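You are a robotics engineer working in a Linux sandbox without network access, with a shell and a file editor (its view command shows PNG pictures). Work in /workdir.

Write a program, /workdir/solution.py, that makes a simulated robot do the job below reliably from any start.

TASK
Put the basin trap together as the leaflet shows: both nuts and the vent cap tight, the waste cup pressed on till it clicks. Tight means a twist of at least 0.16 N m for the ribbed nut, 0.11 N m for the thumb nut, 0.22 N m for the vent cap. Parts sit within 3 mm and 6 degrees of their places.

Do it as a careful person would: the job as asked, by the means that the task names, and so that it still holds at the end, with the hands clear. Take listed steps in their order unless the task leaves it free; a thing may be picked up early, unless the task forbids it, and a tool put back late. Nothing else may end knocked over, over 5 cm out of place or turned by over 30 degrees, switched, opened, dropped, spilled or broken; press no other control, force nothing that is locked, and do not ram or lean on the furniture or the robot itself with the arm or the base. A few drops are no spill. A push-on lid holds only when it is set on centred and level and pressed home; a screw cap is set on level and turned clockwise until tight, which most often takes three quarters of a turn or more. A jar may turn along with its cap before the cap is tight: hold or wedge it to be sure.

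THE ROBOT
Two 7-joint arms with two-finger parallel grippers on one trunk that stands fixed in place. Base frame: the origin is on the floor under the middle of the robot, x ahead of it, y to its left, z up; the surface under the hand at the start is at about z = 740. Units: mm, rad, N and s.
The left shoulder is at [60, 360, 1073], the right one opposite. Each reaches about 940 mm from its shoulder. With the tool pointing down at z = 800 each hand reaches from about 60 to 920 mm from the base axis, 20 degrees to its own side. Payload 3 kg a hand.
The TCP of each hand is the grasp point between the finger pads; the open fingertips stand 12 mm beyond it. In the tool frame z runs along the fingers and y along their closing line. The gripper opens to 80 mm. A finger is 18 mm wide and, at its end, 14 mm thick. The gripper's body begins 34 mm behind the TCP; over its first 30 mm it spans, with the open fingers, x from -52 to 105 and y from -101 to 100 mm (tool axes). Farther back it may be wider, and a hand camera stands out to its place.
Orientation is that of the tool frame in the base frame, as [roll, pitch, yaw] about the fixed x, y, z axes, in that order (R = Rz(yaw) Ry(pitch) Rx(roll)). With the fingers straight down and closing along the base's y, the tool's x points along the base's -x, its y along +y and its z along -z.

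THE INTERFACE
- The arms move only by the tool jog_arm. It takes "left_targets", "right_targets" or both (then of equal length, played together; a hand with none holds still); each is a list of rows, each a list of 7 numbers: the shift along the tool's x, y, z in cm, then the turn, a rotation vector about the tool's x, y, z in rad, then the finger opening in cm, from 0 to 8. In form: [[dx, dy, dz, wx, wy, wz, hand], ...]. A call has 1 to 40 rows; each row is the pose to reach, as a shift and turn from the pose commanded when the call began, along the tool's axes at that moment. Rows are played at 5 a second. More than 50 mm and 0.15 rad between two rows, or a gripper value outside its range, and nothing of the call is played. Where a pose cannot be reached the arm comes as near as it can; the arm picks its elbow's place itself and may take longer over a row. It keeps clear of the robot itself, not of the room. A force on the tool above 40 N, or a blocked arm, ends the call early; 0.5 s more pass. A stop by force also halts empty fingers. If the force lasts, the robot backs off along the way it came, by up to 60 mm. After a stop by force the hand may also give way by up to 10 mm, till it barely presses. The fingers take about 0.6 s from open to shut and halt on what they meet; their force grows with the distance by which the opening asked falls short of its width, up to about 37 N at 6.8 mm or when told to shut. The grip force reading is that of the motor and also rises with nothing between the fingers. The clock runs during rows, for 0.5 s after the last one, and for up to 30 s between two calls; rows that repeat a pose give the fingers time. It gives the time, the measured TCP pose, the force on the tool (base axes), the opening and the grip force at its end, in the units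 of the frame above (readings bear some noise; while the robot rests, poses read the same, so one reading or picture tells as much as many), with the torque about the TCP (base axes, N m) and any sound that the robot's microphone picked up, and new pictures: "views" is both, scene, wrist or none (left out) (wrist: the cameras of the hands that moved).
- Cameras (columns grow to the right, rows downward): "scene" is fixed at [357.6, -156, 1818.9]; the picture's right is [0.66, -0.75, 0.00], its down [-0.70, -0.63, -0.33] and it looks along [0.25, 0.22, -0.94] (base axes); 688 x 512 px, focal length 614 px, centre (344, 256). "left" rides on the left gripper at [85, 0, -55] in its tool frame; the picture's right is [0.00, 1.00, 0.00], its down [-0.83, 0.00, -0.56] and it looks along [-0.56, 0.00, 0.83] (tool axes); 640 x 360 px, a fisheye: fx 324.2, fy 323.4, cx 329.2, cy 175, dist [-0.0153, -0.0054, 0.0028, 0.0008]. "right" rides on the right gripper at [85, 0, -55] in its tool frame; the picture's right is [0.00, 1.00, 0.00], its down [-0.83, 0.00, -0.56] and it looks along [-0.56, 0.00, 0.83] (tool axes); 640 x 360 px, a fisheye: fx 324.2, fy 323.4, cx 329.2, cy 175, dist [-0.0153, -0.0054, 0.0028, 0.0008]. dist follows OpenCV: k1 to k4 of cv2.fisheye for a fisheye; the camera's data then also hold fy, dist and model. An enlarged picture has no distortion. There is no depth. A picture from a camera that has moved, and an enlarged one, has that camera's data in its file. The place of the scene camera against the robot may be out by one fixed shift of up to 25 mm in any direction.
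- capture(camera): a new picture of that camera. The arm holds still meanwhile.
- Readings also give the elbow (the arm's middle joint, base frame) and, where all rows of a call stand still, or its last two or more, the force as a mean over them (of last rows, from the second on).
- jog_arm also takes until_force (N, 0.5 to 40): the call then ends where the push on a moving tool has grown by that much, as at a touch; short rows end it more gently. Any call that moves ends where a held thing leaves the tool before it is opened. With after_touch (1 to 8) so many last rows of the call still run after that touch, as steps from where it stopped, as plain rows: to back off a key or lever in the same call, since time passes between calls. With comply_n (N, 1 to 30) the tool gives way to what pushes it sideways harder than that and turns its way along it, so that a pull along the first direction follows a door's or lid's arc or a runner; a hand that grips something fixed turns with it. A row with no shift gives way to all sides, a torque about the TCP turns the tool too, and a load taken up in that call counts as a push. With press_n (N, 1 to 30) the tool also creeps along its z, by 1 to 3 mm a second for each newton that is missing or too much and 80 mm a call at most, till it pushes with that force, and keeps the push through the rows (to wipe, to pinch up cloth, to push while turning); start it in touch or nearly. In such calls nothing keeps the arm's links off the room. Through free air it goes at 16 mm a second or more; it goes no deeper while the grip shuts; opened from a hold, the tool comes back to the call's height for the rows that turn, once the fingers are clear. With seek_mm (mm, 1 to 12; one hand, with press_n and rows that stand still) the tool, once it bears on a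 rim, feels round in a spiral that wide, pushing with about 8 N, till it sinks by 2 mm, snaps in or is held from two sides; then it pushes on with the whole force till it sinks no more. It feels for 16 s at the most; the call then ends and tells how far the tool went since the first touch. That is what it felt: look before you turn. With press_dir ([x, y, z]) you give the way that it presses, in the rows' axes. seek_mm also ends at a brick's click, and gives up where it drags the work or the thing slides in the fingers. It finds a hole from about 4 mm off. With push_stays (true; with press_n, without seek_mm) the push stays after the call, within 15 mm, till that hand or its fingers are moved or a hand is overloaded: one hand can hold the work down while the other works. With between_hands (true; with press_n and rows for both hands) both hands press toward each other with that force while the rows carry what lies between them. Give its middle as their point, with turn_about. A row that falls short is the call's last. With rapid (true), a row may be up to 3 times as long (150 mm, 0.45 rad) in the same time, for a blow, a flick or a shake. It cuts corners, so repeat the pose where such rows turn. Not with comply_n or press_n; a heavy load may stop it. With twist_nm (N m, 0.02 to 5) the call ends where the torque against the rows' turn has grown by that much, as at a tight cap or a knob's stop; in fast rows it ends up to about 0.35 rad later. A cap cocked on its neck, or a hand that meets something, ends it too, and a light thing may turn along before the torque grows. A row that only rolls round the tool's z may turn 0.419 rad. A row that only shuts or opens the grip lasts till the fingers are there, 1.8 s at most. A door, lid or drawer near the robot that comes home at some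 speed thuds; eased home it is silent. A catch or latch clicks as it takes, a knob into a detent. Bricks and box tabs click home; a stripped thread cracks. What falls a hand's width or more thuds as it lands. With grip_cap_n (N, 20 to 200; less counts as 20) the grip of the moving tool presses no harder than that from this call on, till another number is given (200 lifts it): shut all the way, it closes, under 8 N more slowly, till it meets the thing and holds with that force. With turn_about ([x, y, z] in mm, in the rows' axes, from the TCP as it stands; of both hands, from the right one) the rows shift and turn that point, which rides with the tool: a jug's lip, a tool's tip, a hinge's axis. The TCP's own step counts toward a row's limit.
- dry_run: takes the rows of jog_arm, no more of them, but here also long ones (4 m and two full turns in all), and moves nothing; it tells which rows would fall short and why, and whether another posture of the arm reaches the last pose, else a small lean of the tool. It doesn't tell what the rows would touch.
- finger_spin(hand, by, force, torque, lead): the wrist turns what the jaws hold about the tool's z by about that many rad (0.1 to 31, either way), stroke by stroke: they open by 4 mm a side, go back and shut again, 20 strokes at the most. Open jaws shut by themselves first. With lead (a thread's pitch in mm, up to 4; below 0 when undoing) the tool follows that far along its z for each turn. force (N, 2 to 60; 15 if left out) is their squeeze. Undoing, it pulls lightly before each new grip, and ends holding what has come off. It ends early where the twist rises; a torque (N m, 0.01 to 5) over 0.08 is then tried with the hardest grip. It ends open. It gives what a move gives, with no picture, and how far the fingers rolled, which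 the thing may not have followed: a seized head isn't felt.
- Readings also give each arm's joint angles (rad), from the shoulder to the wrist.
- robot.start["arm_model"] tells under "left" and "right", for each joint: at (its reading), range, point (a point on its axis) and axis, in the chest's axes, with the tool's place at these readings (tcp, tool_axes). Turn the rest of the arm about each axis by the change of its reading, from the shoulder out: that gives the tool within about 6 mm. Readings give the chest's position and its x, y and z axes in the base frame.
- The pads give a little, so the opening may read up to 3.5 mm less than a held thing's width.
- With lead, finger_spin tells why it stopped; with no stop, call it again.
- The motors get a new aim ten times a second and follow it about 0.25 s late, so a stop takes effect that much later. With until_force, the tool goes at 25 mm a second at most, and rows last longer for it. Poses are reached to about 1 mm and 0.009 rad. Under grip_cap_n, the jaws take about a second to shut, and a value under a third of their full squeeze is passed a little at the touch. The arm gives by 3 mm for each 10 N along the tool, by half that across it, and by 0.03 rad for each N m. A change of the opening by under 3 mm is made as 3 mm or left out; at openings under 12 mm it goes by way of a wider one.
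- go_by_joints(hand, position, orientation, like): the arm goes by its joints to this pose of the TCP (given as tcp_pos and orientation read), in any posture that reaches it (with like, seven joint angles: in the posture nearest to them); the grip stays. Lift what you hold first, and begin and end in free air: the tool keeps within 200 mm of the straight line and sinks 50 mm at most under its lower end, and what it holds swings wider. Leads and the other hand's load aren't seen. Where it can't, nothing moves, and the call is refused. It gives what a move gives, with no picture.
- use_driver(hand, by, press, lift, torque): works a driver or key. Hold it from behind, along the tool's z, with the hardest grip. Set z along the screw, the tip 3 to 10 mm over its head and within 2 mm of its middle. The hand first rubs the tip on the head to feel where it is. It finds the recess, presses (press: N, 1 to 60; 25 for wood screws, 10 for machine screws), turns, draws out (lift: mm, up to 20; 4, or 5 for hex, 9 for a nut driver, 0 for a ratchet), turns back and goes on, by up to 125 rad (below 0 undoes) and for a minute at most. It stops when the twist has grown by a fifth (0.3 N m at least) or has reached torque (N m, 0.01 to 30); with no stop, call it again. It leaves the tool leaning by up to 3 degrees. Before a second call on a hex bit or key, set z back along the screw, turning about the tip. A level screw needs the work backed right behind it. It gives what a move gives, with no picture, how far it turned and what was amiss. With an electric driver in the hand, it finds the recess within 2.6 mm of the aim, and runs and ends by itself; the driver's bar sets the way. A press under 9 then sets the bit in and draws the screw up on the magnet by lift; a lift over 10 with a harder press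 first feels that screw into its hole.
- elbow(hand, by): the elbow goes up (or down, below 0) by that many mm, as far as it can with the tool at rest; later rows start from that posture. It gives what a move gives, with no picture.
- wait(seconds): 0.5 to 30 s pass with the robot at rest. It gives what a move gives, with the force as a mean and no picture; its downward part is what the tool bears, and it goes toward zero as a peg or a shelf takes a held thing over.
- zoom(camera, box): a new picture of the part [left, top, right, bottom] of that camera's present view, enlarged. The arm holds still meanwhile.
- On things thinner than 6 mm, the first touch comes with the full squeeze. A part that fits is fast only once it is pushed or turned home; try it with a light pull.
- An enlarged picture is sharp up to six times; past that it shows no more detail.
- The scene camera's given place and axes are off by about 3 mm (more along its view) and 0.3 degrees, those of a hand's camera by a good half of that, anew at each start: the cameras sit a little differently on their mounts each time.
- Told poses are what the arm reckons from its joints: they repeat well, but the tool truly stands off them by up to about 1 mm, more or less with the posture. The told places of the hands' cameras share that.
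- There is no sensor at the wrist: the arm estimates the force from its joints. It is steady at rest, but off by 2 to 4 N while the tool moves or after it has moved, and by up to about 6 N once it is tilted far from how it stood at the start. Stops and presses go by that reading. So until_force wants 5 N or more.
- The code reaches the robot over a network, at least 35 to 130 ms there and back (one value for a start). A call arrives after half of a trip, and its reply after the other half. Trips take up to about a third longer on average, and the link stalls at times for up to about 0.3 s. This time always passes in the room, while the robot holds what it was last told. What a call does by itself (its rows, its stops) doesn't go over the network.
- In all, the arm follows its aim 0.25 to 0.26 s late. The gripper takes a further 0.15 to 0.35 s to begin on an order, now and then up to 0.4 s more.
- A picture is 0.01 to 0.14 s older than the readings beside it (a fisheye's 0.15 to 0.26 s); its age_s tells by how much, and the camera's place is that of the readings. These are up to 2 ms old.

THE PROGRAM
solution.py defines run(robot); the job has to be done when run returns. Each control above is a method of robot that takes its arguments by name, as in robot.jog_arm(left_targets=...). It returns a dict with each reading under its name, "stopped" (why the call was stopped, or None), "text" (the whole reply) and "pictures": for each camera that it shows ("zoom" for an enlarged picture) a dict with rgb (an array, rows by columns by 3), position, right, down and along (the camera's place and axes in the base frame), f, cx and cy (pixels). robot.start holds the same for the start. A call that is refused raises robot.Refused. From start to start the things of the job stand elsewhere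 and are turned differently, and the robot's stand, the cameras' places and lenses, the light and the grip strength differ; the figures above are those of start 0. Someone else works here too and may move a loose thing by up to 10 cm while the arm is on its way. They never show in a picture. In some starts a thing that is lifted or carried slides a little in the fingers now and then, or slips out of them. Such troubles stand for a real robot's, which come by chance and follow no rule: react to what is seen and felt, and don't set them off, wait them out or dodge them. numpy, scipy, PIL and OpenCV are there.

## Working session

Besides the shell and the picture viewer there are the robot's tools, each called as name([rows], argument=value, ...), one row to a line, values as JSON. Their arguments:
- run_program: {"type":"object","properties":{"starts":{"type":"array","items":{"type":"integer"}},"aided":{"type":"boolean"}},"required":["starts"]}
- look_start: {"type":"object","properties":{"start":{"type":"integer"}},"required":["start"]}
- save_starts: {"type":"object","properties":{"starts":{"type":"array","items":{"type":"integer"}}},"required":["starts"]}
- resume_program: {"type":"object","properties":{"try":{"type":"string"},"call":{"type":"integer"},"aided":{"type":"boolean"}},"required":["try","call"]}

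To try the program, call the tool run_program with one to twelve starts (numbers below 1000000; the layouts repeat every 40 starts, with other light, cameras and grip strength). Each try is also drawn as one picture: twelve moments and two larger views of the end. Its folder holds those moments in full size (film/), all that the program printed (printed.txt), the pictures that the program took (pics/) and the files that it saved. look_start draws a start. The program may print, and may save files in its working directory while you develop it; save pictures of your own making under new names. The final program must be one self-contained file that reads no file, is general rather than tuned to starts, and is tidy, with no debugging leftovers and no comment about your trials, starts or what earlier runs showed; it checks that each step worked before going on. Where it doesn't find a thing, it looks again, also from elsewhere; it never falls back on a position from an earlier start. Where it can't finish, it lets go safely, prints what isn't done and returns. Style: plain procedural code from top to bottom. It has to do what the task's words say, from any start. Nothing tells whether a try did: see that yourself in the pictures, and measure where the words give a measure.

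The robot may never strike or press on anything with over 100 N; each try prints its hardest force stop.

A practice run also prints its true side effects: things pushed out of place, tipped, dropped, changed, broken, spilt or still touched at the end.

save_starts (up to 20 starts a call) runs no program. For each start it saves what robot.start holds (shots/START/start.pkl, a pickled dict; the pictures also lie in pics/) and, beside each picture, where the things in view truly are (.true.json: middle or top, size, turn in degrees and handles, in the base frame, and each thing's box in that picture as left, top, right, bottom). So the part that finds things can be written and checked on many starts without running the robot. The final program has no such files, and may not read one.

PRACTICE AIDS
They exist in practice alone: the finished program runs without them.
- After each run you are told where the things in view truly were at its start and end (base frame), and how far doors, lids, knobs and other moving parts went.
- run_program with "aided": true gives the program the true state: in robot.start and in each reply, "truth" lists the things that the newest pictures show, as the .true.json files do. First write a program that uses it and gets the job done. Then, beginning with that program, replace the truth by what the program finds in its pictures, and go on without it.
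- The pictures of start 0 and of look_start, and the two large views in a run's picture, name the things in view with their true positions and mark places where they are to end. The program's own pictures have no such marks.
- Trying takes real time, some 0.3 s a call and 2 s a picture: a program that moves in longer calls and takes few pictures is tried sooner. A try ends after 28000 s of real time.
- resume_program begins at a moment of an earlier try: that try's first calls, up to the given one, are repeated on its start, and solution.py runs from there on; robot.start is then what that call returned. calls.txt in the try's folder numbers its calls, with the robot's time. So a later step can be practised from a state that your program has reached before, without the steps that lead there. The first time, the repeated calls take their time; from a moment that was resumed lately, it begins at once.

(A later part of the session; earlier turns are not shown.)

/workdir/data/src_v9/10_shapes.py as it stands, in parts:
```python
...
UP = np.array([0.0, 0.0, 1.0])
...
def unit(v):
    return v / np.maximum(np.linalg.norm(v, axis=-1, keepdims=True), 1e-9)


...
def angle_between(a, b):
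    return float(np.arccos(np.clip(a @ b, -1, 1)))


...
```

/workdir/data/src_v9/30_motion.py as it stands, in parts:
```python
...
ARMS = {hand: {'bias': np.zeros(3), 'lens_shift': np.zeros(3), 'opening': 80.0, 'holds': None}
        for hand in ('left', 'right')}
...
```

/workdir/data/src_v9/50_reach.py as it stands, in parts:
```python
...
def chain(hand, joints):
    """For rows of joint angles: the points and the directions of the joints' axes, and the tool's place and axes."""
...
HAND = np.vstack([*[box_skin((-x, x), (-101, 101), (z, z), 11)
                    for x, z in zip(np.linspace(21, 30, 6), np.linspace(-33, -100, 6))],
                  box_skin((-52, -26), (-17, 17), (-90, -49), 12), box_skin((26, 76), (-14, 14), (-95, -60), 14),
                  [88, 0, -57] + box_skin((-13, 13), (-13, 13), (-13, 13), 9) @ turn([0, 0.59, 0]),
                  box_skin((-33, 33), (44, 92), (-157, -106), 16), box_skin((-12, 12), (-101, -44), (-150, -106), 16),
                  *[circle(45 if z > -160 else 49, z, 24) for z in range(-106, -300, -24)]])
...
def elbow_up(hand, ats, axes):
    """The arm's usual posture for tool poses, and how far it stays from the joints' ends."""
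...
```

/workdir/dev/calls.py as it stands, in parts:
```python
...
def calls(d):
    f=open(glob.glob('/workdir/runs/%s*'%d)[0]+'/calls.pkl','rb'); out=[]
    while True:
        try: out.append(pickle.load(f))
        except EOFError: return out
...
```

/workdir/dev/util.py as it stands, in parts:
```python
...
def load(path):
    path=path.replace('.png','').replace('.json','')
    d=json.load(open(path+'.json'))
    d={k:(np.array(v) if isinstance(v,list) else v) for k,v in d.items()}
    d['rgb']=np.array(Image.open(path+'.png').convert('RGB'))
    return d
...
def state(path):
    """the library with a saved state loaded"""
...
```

```bash
cd /workdir; cat > dev/t_joints.py <<'E'
import sys,pickle,glob,re; import numpy as np
run,hand,a,b=sys.argv[1],sys.argv[2],int(sys.argv[3]),int(sys.argv[4])
C=pickle.load(open('runs/%s/calls.pkl'%run,'rb'))
print(type(C), len(C)); print(str(C[a] if isinstance(C,list) else list(C.items())[:2])[:900])
E
python3 dev/t_joints.py 066_start691 right 40 66; sed -n 40,46p runs/066_start691/calls.txt | cut -c1-250; cat dev/log.py | head -70; cat dev/util.py | head -40
```

```text
<class 'tuple'> 5
40 105.7 s zoom
41 107.3 s jog_arm
42 113.3 s jog_arm
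43 115.0 s elbow
44 120.3 s jog_arm
45 120.3 s zoom
46 121.8 s jog_arm


# ---- development only
import pickle as _pk, time as _tm, sys as _sys, traceback as _tb
np.set_printoptions(suppress=True,linewidth=250,precision=2)
_N={'inlet pipe':'pipe','blue washer':'washer','red ring':'ring','valve seat':'seat','valve float':'float','black gasket':'gasket','strainer':'strainer','drain cover':'cover','ribbed nut':'nut','vent cap':'cap','waste cup':'cup','thumb nut':'thumb'}
_calls=open('calls.pkl','wb'); _said=set(); _T={}; _c=[0,0,0.0]; _f=open('log.txt','w')
def _log(*a): print('[%d t%.0f]'%(_c[0],_c[2]),*a,file=_f); _f.flush()
def _who():
    fr=_sys._getframe(2); n=[]
    while fr and len(n)<2:
        x=fr.f_code.co_name
        if x not in('follow','move','pass_over','close_up','measure','call','<lambda>','fit_part','wrapped','<listcomp>','<genexpr>'): n.append(x)
        fr=fr.f_back
    return '<'.join(n)
class _Spy:
    def __init__(s,r): s.r=r; s.start=r.start; s.Refused=r.Refused
    def __getattr__(s,name):
        fn=getattr(s.r,name)
        def call(**k):
            try: r=fn(**k)
            except s.r.Refused as e: _log(name,'REFUSED',e); raise
            _c[0]+=1; _c[2]=r.get('time_s',_c[2])
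            for t in r.get('truth',[]) or []:
                if t['name'] in _N:
                    n=_N[t['name']]; old=_T.get(n); _T[n]=(_c[0],t)
                    if old and n in MOUNTED and n in THREADS and t['yaw']!=old[1]['yaw']: _log('YAW',n,old[1]['yaw'],'->',t['yaw'])
            if name in('zoom','capture'): return r
            _pk.dump((_c[0],name,_who(),k,{a:b for a,b in r.items() if a not in('pictures','truth','text')}),_calls); _calls.flush()
            h=k.get('hand') or ('left' if 'left_targets' in k else 'right')
            extra=[l[:160] for l in r['text'].split('\n') if not l.startswith(('left_','right_','chest','time_s','stops so far','left joints','right joints','truth'))]
            extra=['TOUCH' if 'changed by as much' in e else e for e in extra if not e.startswith('stops so far') and not('leant' in e and e in _said)]; _said.update(extra)
            opts={a:b for a,b in k.items() if a in('until_force','by','lead','torque','press_n')}
            if extra or opts or name!='jog_arm' or 'travel' not in _who():
                _log(_who(),name if name!='jog_arm' else '',h[0],np.array(r[h+'_tcp_pos']),'w',r[h+'_width'],'F',np.array(r[h+'_ft_force']),opts or '',extra or '')
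            return r
        return call
def overlay(pic,name,foot,axis,above=-12,stack=(),text=''):
    im=pic['rgb'].copy(); Fm=swing(UP,axis)
    if 'hidden' in pic: im[pic['hidden']>0]=im[pic['hidden']>0]//2+np.uint8([60,0,0])
    P,T,W=visible_edges(name,(pic['position']-foot)@Fm,above,stack)
    for (u,v),w in zip(project(pic,foot+P@Fm.T),W):
        if abs(u)<5000 and abs(v)<5000: cv2.circle(im,(int(round(u)),int(round(v))),2,(255,0,255) if w==1 else (0,255,255),-1)
    cv2.putText(im,text,(5,30),0,1,(255,255,0),2)
    return im
_fit=fit_part
def fit_part(picture,name,foot,axis=UP,sideways=6.0,depth=4.0,tilt=0.0,above=-12,stack=()):
    out=_fit(picture,name,foot,axis,sideways,depth,tilt,above,stack); f,a,q,sup=out; _c[1]+=1; who=_who().split('<')[0]
    k=dict(depth=depth,tilt=tilt,above=above,stack=stack)
    cv2.imwrite('fit_%03d_%s.jpg'%(_c[1],name),overlay(picture,name,f,a,above,stack,'%d %s %s %.2f'%(_c[1],name,who,q))[...,::-1],[1,80])
    p={x:y for x,y in picture.items() if x!='edges'}; p['rgb']=cv2.imencode('.jpg',p['rgb'],[1,97,cv2.IMWRITE_JPEG_SAMPLING_FACTOR,cv2.IMWRITE_JPEG_SAMPLING_FACTOR_444])[1]; p['hidden']=cv2.imencode('.png',p['hidden'])[1]
    h=min(ARMS,key=lambda h:np.linalg.norm(ARMS[h]['at']-picture['position'])); R=ARMS[h]['axes']
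    tr=_T.get(name); tr=tr[1] if tr and tr[0]==_c[0] else None
    _pk.dump(dict(pic=p,name=name,foot=foot,axis=axis,sideways=sideways,k=k,out=tuple(out),who=who,tint=ARMS[h].get('table tint'),true=tr),open('fit_%03d_%s.pkl'%(_c[1],name),'wb'))
    col=''
    if name in STEPS and 'table tint' in ARMS[h] and 'inlet' in PARTS: col='col %.2f'%colour_share(picture,ARMS[h]['table tint'],name,out)
    _log('  FIT',_c[1],who,name,f,'d(tool)',np.round((f-foot)@R,1),'tilt',np.round(np.degrees(a@R)[:2],1),'up %.0f'%np.degrees(tilt_of(a)),'share %.2f sup %.0f'%(q,sup),col,' true %s tilt %s'%(tr['centre'],tr['tilt']) if tr else '')
    return out
_as_view=as_view; _v=[0]
def as_view(picture,at,axes,width):
    _v[0]+=1; p=dict(picture,rgb=cv2.imencode('.png',picture['rgb'])[1]); _pk.dump((p,at,axes,width),open('view_%03d.pkl'%_v[0],'wb'))
    cv2.imwrite('view_%03d.jpg'%_v[0],picture['rgb'][...,::-1]); return _as_view(picture,at,axes,width)
def _state(): return _pk.dumps(dict(ARMS=ARMS,FIXTURES=FIXTURES,PARTS=PARTS,LAST_SEEN=LAST_SEEN,MOUNTED=MOUNTED,BARE=np.packbits(BARE)))
def _wrap(name,after=None):
    fn=globals()[name]
    def wrapped(*a,**k):
        tag=' '.join(x for x in a if isinstance(x,str))
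        if name not in('clear_away','find_parts','make_handy'): _log('==',name,tag)
        if name in('mount','screw_thumb_nut','bring'): open('state_%d.pkl'%_c[0],'wb').write(_state())
        try: r=fn(*a,**k)
import json, numpy as np, glob, os
from PIL import Image
def load(path):
    path=path.replace('.png','').replace('.json','')
    d=json.load(open(path+'.json'))
    d={k:(np.array(v) if isinstance(v,list) else v) for k,v in d.items()}
    d['rgb']=np.array(Image.open(path+'.png').convert('RGB'))
    return d
def montage(ims,out,cols,size=None):
    import cv2
    if size: ims=[cv2.resize(i,(size,int(i.shape[0]*size/i.shape[1])),interpolation=cv2.INTER_AREA) for i in ims]
    h=max(i.shape[0] for i in ims); w=max(i.shape[1] for i in ims)
    S=np.zeros((h*((len(ims)+cols-1)//cols),w*min(cols,len(ims)),3),np.uint8)
    for k,i in enumerate(ims): S[(k//cols)*h:(k//cols)*h+i.shape[0],(k%cols)*w:(k%cols)*w+i.shape[1]]=i if i.ndim==3 else i[...,None]
    Image.fromarray(S).save(out)
def lib(upto='99'):
    ns={}
    for f in sorted(glob.glob('/workdir/src/*.py')):
        if os.path.basename(f)[:2]<=upto: exec(compile(open(f).read(),f,'exec'),ns)
    return ns
def sdata(i):
    import pickle, cv2
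    d=pickle.load(open('/workdir/data/survey_%d.pkl'%i,'rb'))
    for p in d['pics']: p['rgb']=cv2.imdecode(p['rgb'],1)
    return d
NAMES={'inlet pipe':'pipe','blue washer':'washer','red ring':'ring','valve seat':'seat','valve float':'float','black gasket':'gasket','strainer':'strainer','drain cover':'cover','ribbed nut':'nut','vent cap':'cap','waste cup':'cup','thumb nut':'thumb','ribbed board':'board','leaflet':'leaflet'}
def state(path):
    """the library with a saved state loaded"""
    import pickle, types
    L=lib(); s=pickle.load(open(glob.glob('/workdir/runs/'+path)[0],'rb'))
    for h in L['ARMS']: L['ARMS'][h].update(s['ARMS'][h])
    for k in ('FIXTURES','PARTS','LAST_SEEN'): L[k].update(s[k])
    L['MOUNTED'].extend(s['MOUNTED']); B=L['BARE']; B[:]=np.unpackbits(s['BARE'])[:B.size].reshape(B.shape)>0
    np.set_printoptions(suppress=True,precision=2,linewidth=200)
    return LTraceback (most recent call last):
  File "/workdir/dev/t_joints.py", line 4, in <module>
    print(type(C), len(C)); print(str(C[a] if isinstance(C,list) else list(C.items())[:2])[:900])
                                                                           ^^^^^^^
AttributeError: 'tuple' object has no attribute 'items'
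```

```bash
cd /workdir; cat > dev/t_joints.py <<'E'
"""python3 dev/t_joints.py RUN HAND FROM TO: joints over calls"""
import sys,pickle,glob,re; sys.path.insert(0,'dev'); import numpy as np
def calls(run):
    f=open('runs/%s/calls.pkl'%run,'rb')
    while True:
        try: yield pickle.load(f)
        except Exception: return
if __name__=='__main__':
    import util
    run,hand,a,b=sys.argv[1],sys.argv[2],int(sys.argv[3]),int(sys.argv[4])
    L=util.state(sorted(glob.glob('runs/%s/state_*'%run))[0][5:]); globals().update(L)
    print(ARMS[hand]['model']['range'].T)
    for c,name,who,k,r in calls(run):
        if a<=c<=b and (k.get('hand')==hand or hand+'_targets' in k):
            j=np.array(r[hand+'_joint angles']); at=np.array(r[hand+'_tcp_pos']); ax=Rotation.from_euler('xyz',r[hand+'_orientation']).as_matrix()
            s,e,w=chain(hand,j[None])[0][0,[0,3,5]]
            drift=angle_between(unit(np.cross(w-s,e-s)),unit(np.cross(w-s,UP)))
            print(c,name,who,at.round(),j,'drift %.2f'%drift,'elbow',np.array(r[hand+'_elbow']).round(),'usual j7 %.2f'%elbow_up(hand,at[None],ax[None])[0][0][6])
E
python3 dev/t_joints.py 066_start691 right 25 68; python3 dev/t_joints.py 066_start684 right 85 129
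```

```text
[[-2.86 -1.73 -2.86  0.1  -2.86 -0.58 -3.65]
 [ 2.86  1.73  2.86  3.04  2.86  3.12  2.08]]
[[-2.86 -1.73 -2.86  0.1  -2.86 -0.58 -3.65]
 [ 2.86  1.73  2.86  3.04  2.86  3.12  2.08]]Traceback (most recent call last):
  File "/workdir/dev/t_joints.py", line 13, in <module>
    for c,name,who,k,r in calls(run):
                          ~~~~~^^^^^
  File "/workdir/dev/t_joints.py", line 4, in calls
    f=open('runs/%s/calls.pkl'%run,'rb')
FileNotFoundError: [Errno 2] No such file or directory: 'runs/<function run at 0x7f0f286feb60>/calls.pkl'
Traceback (most recent call last):
  File "/workdir/dev/t_joints.py", line 13, in <module>
    for c,name,who,k,r in calls(run):
                          ~~~~~^^^^^
  File "/workdir/dev/t_joints.py", line 4, in calls
    f=open('runs/%s/calls.pkl'%run,'rb')
FileNotFoundError: [Errno 2] No such file or directory: 'runs/<function run at 0x7fb4c59aab60>/calls.pkl'
```

```bash
cd /workdir; sed -i 's/run,hand,a,b=/RUN,hand,a,b=/; s/%run))\[0\]/%RUN))[0]/; s/in calls(run):/in calls(RUN):/' dev/t_joints.py; python3 dev/t_joints.py 066_start691 right 25 68; python3 dev/t_joints.py 066_start684 right 85 129
```

```text
[[-2.86 -1.73 -2.86  0.1  -2.86 -0.58 -3.65]
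 [ 2.86  1.73  2.86  3.04  2.86  3.12  2.08]]
34 jog_arm travel<calibrate [557. -33. 974.] [ 0.61  0.25 -0.03  2.    0.01  0.89 -2.13] drift 0.01 elbow [ 191. -272. 1359.] usual j7 -2.13
35 jog_arm travel<calibrate [588.  26. 942.] [ 0.58  0.45  0.05  1.79 -0.03  0.89 -2.46] drift 0.02 elbow [ 234. -239. 1321.] usual j7 -2.48
37 jog_arm travel<calibrate [588.  27. 941.] [ 0.84  0.47 -0.24  1.77  0.14  0.92 -0.88] drift 0.11 elbow [ 217. -212. 1318.] usual j7 -0.79
39 jog_arm travel<calibrate [588.  26. 941.] [ 1.08  0.51 -0.51  1.77  0.3   0.94  0.73] drift 0.24 elbow [ 198. -187. 1313.] usual j7 0.92
41 jog_arm park<travel [588.  26. 949.] [ 1.08  0.5  -0.51  1.77  0.29  0.95  0.73] drift 0.24 elbow [ 197. -190. 1316.] usual j7 0.92
42 jog_arm park<travel [ 350. -430. 1123.] [ 0.64 -1.1  -0.63  2.62 -0.56  1.52  0.35] drift 0.91 elbow [-112. -548. 1277.] usual j7 -0.23
43 elbow raise_elbow<park [ 350. -429. 1124.] [-0.07 -0.85 -0.13  2.66 -0.1   1.33 -0.13] drift 0.15 elbow [-125. -356. 1342.] usual j7 -0.23
51 jog_arm travel<measure_necks [588. 116. 911.] [ 0.52  0.69  0.27  1.51 -0.19  0.97 -0.68] drift 0.17 elbow [ 277. -211. 1267.] usual j7 -0.79
53 jog_arm travel<take [539. -78. 812.] [-0.48  0.89  1.02  2.43  0.51 -0.45 -1.4 ] drift 0.76 elbow [ 334. -425. 1238.] usual j7 -1.43
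54 elbow raise_elbow<travel [539. -78. 813.] [ 0.01  0.64  0.3   2.4  -0.67 -0.48 -0.1 ] drift 0.19 elbow [ 311. -335. 1280.] usual j7 -1.44
56 jog_arm take<bring [536. -77. 799.] [ 0.02  0.67  0.28  2.39 -0.65 -0.51 -0.12] drift 0.19 elbow [ 319. -331. 1270.] usual j7 -1.43
57 jog_arm take<bring [537. -77. 777.] [ 0.07  0.74  0.24  2.37 -0.6  -0.56 -0.16] drift 0.18 elbow [ 330. -321. 1252.] usual j7 -1.38
58 jog_arm take<bring [537. -77. 777.] [ 0.06  0.74  0.25  2.36 -0.62 -0.55 -0.15] drift 0.19 elbow [ 330. -324. 1253.] usual j7 -1.40
59 jog_arm take<bring [537. -78. 802.] [ 0.02  0.67  0.29  2.39 -0.66 -0.5  -0.12] drift 0.19 elbow [ 317. -332. 1273.] usual j7 -1.44
60 jog_arm travel<put_down [535. -78. 920.] [-0.5   0.43  0.78  2.44 -1.02 -0.23  0.23] drift 0.30 elbow [ 251. -398. 1335.] usual j7 -2.10
61 jog_arm travel<put_down [ 509. -134.  797.] [-0.69  0.91  0.73  2.27 -1.78 -0.14  0.33] drift 0.60 elbow [ 316. -499. 1220.] usual j7 -2.70
62 elbow raise_elbow<travel [ 509. -134.  797.] [-0.69  0.91  0.73  2.27 -1.78 -0.14  0.33] drift 0.60 elbow [ 316. -500. 1220.] usual j7 -2.70
63 jog_arm put_down<bring [ 510. -134.  777.] [-0.74  1.02  0.77  2.23 -1.88 -0.07  0.34] drift 0.71 elbow [ 320. -521. 1187.] usual j7 -2.96
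64 jog_arm let_go<put_down [ 510. -134.  777.] [-0.74  1.02  0.77  2.23 -1.88 -0.07  0.34] drift 0.71 elbow [ 320. -521. 1187.] usual j7 -2.96
65 jog_arm let_go<put_down [ 509. -134.  811.] [-0.61  0.81  0.66  2.28 -1.72 -0.23  0.33] drift 0.50 elbow [ 314. -476. 1243.] usual j7 -2.62
66 jog_arm park<travel [ 510. -134.  828.] [-0.5   0.72  0.56  2.27 -1.76 -0.33  0.45] drift 0.38 elbow [ 310. -445. 1266.] usual j7 -2.52
67 jog_arm park<travel [ 432. -279.  978.] [-0.67 -0.1   0.65  2.42 -2.61 -0.57  2.07] drift 0.06 elbow [ 117. -341. 1394.] usual j7 -0.77
68 jog_arm park<travel [ 432. -279.  981.] [-0.67 -0.11  0.65  2.42 -2.61 -0.58  2.08] drift 0.07 elbow [ 116. -340. 1394.] usual j7 -0.76
[[-2.86 -1.73 -2.86  0.1  -2.86 -0.58 -3.65]
 [ 2.86  1.73  2.86  3.04  2.86  3.12  2.08]]
97 jog_arm travel<take [490. -73. 794.] [ 0.44  0.44  0.13  2.32 -0.15  0.39 -0.57] drift 0.06 elbow [ 244. -261. 1324.] usual j7 -0.68
99 jog_arm take<mount [490. -76. 783.] [ 0.43  0.47  0.13  2.32 -0.15  0.37 -0.58] drift 0.06 elbow [ 251. -260. 1319.] usual j7 -0.70
100 jog_arm take<mount [490. -76. 769.] [ 0.44  0.5   0.12  2.31 -0.17  0.34 -0.57] drift 0.06 elbow [ 258. -255. 1310.] usual j7 -0.69
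101 jog_arm take<mount [490. -76. 769.] [ 0.44  0.5   0.12  2.31 -0.16  0.34 -0.57] drift 0.06 elbow [ 258. -255. 1310.] usual j7 -0.69
102 jog_arm take<mount [490. -75. 794.] [ 0.43  0.44  0.14  2.32 -0.15  0.39 -0.58] drift 0.06 elbow [ 244. -264. 1325.] usual j7 -0.69
103 jog_arm travel<set_on [490. -75. 816.] [ 0.42  0.38  0.15  2.33 -0.14  0.45 -0.58] drift 0.06 elbow [ 231. -270. 1336.] usual j7 -0.68
104 jog_arm travel<set_on [687.  15. 989.] [ 0.41  0.66  0.18  1.33 -0.12  1.16 -0.73] drift 0.11 elbow [ 291. -244. 1273.] usual j7 -0.79
107 jog_arm set_on<mount [688.  14. 952.] [ 0.41  0.69  0.18  1.37 -0.12  1.09 -0.73] drift 0.11 elbow [ 297. -242. 1264.] usual j7 -0.79
108 jog_arm set_on<mount [689.  14. 890.] [ 0.41  0.78  0.17  1.4  -0.14  0.98 -0.71] drift 0.12 elbow [ 311. -236. 1242.] usual j7 -0.78
109 finger_spin spin<set_on [690.  15. 888.] [ 0.51  0.78  0.03  1.39 -0.03  0.98  0.15] drift 0.02 elbow [ 303. -220. 1241.] usual j7 0.13
110 jog_arm let_go<set_on [690.  15. 888.] [ 0.51  0.78  0.03  1.39 -0.03  0.98  0.15] drift 0.02 elbow [ 303. -220. 1241.] usual j7 0.13
111 jog_arm let_go<set_on [690.  15. 923.] [ 0.51  0.73  0.04  1.38 -0.03  1.03  0.15] drift 0.02 elbow [ 296. -224. 1254.] usual j7 0.13
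112 jog_arm travel<screw_tight [689.  15. 947.] [ 0.51  0.7   0.04  1.36 -0.03  1.08  0.15] drift 0.02 elbow [ 291. -227. 1261.] usual j7 0.13
113 jog_arm travel<screw_tight [689.  15. 950.] [ 0.39  0.71  0.2   1.36 -0.14  1.09 -0.71] drift 0.13 elbow [ 300. -243. 1261.] usual j7 -0.78
114 jog_arm screw_tight<finish [689.  15. 890.] [ 0.4   0.78  0.19  1.39 -0.16  0.99 -0.71] drift 0.13 elbow [ 312. -238. 1240.] usual j7 -0.79
115 jog_arm screw_tight<finish [690.  16. 886.] [ 0.4   0.79  0.19  1.38 -0.16  0.98 -0.7 ] drift 0.13 elbow [ 314. -237. 1238.] usual j7 -0.78
116 jog_arm screw_tight<finish [690.  16. 886.] [ 0.4   0.79  0.19  1.38 -0.16  0.98 -0.7 ] drift 0.13 elbow [ 314. -237. 1238.] usual j7 -0.78
117 finger_spin spin<screw_tight [690.  15. 886.] [ 1.29  1.34 -1.34  1.3   1.28  1.43  2.09] drift 1.25 elbow [ 224.  -83. 1128.] usual j7 -3.65
118 finger_spin spin<screw_tight [690.  15. 886.] [ 1.29  1.34 -1.34  1.3   1.28  1.43  2.09] drift 1.25 elbow [ 224.  -83. 1128.] usual j7 -3.65
119 finger_spin spin<screw_tight [690.  15. 886.] [ 1.29  1.34 -1.34  1.3   1.28  1.43  2.09] drift 1.25 elbow [ 224.  -83. 1127.] usual j7 -3.65
120 finger_spin spin<screw_tight [690.  15. 886.] [ 1.29  1.34 -1.34  1.3   1.28  1.43  2.09] drift 1.25 elbow [ 224.  -83. 1127.] usual j7 -3.65
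121 finger_spin spin<screw_tight [690.  15. 886.] [ 1.29  1.34 -1.34  1.3   1.28  1.43  2.09] drift 1.25 elbow [ 224.  -83. 1128.] usual j7 -3.65
122 finger_spin spin<screw_tight [690.  15. 886.] [ 1.29  1.34 -1.34  1.3   1.28  1.43  2.09] drift 1.25 elbow [ 224.  -83. 1128.] usual j7 -3.65
123 finger_spin spin<screw_tight [690.  15. 886.] [ 1.29  1.34 -1.34  1.3   1.28  1.43  2.09] drift 1.25 elbow [ 224.  -83. 1128.] usual j7 -3.65
124 finger_spin spin<screw_tight [690.  15. 886.] [ 1.29  1.34 -1.34  1.3   1.28  1.43  2.09] drift 1.25 elbow [ 224.  -83. 1128.] usual j7 -3.65
125 finger_spin spin<screw_tight [690.  15. 886.] [ 1.29  1.34 -1.34  1.3   1.28  1.43  2.09] drift 1.25 elbow [ 224.  -83. 1128.] usual j7 -3.65
126 jog_arm screw_tight<finish [690.  14. 886.] [ 1.31  1.49 -1.52  1.29  1.48  1.56  2.07] drift 1.48 elbow [ 222.  -77. 1095.] usual j7 -3.65
127 jog_arm screw_tight<finish [688.  16. 932.] [ 1.3   1.51 -1.66  1.27  1.54  1.68  2.08] drift 1.59 elbow [ 223.  -78. 1100.] usual j7 -3.65
128 jog_arm park<travel [688.  16. 947.] [ 1.29  1.51 -1.69  1.26  1.55  1.71  2.07] drift 1.62 elbow [ 224.  -79. 1102.] usual j7 -3.65
129 jog_arm park<travel [688.  16. 947.] [ 1.29  1.51 -1.69  1.26  1.55  1.71  2.07] drift 1.62 elbow [ 224.  -79. 1102.] usual j7 -3.65
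```

```bash
cd /workdir; ls; ls src dev; wc -l src/*
```

```text
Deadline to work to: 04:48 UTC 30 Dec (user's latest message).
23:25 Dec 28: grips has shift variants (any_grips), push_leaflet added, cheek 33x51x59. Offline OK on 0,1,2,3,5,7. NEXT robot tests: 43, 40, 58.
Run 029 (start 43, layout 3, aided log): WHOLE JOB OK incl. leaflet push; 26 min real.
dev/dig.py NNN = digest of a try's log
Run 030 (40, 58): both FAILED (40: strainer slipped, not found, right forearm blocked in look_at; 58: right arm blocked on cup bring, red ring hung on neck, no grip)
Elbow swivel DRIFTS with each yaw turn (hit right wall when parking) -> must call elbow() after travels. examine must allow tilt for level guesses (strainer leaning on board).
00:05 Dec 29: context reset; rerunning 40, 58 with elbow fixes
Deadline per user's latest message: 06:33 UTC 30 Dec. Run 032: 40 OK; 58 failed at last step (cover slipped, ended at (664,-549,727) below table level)
Cover landing on edge can SINK into the table slab (centre z 724-738, creeps 1 mm/s) - seen twice (025, 032_58). Thumb on layout 18 rolls only ~1 rad/stroke -> needs >4 finger_spin calls.
dev/x_drop.py = drop-recovery harness (new API): dev/rs.sh TRY CALL < dev/x_drop.py, edit PLAN at top.
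__pycache__
data
dev
pics
runs
shots
solution.py
src
start0
dev:
base0.py
cal.py
calls.py
dbg.py
dd.py
dig.py
ed.py
exp.py
lint.py
log.py
mk.sh
rs.sh
seg.sh
sheet.py
t_bias.py
t_c106.py
t_case.py
t_col.py
t_fall.py
t_fit.py
t_grip.py
t_hold.py
t_hold2.py
t_hold3.py
t_inplace.py
t_joints.py
t_l3.py
t_mc.py
t_ortho.py
t_parts.py
t_rf.py
t_ring_see.py
t_rings.py
t_rmc.py
t_shift.py
t_slips.py
t_sur.py
t_tight.py
t_trap.py
t_var.py
util.py
x_drop.py
x_gasket.py
x_lean.py
x_ring.py
x_slip.py
x_slip2.py

src:
10_shapes.py
20_fit.py
30_motion.py
40_survey.py
50_reach.py
60_look.py
65_search.py
70_take.py
80_mount.py
   195 src/10_shapes.py
   151 src/20_fit.py
   187 src/30_motion.py
   233 src/40_survey.py
   236 src/50_reach.py
   131 src/60_look.py
    97 src/65_search.py
   432 src/70_take.py
   302 src/80_mount.py
  1964 total
```

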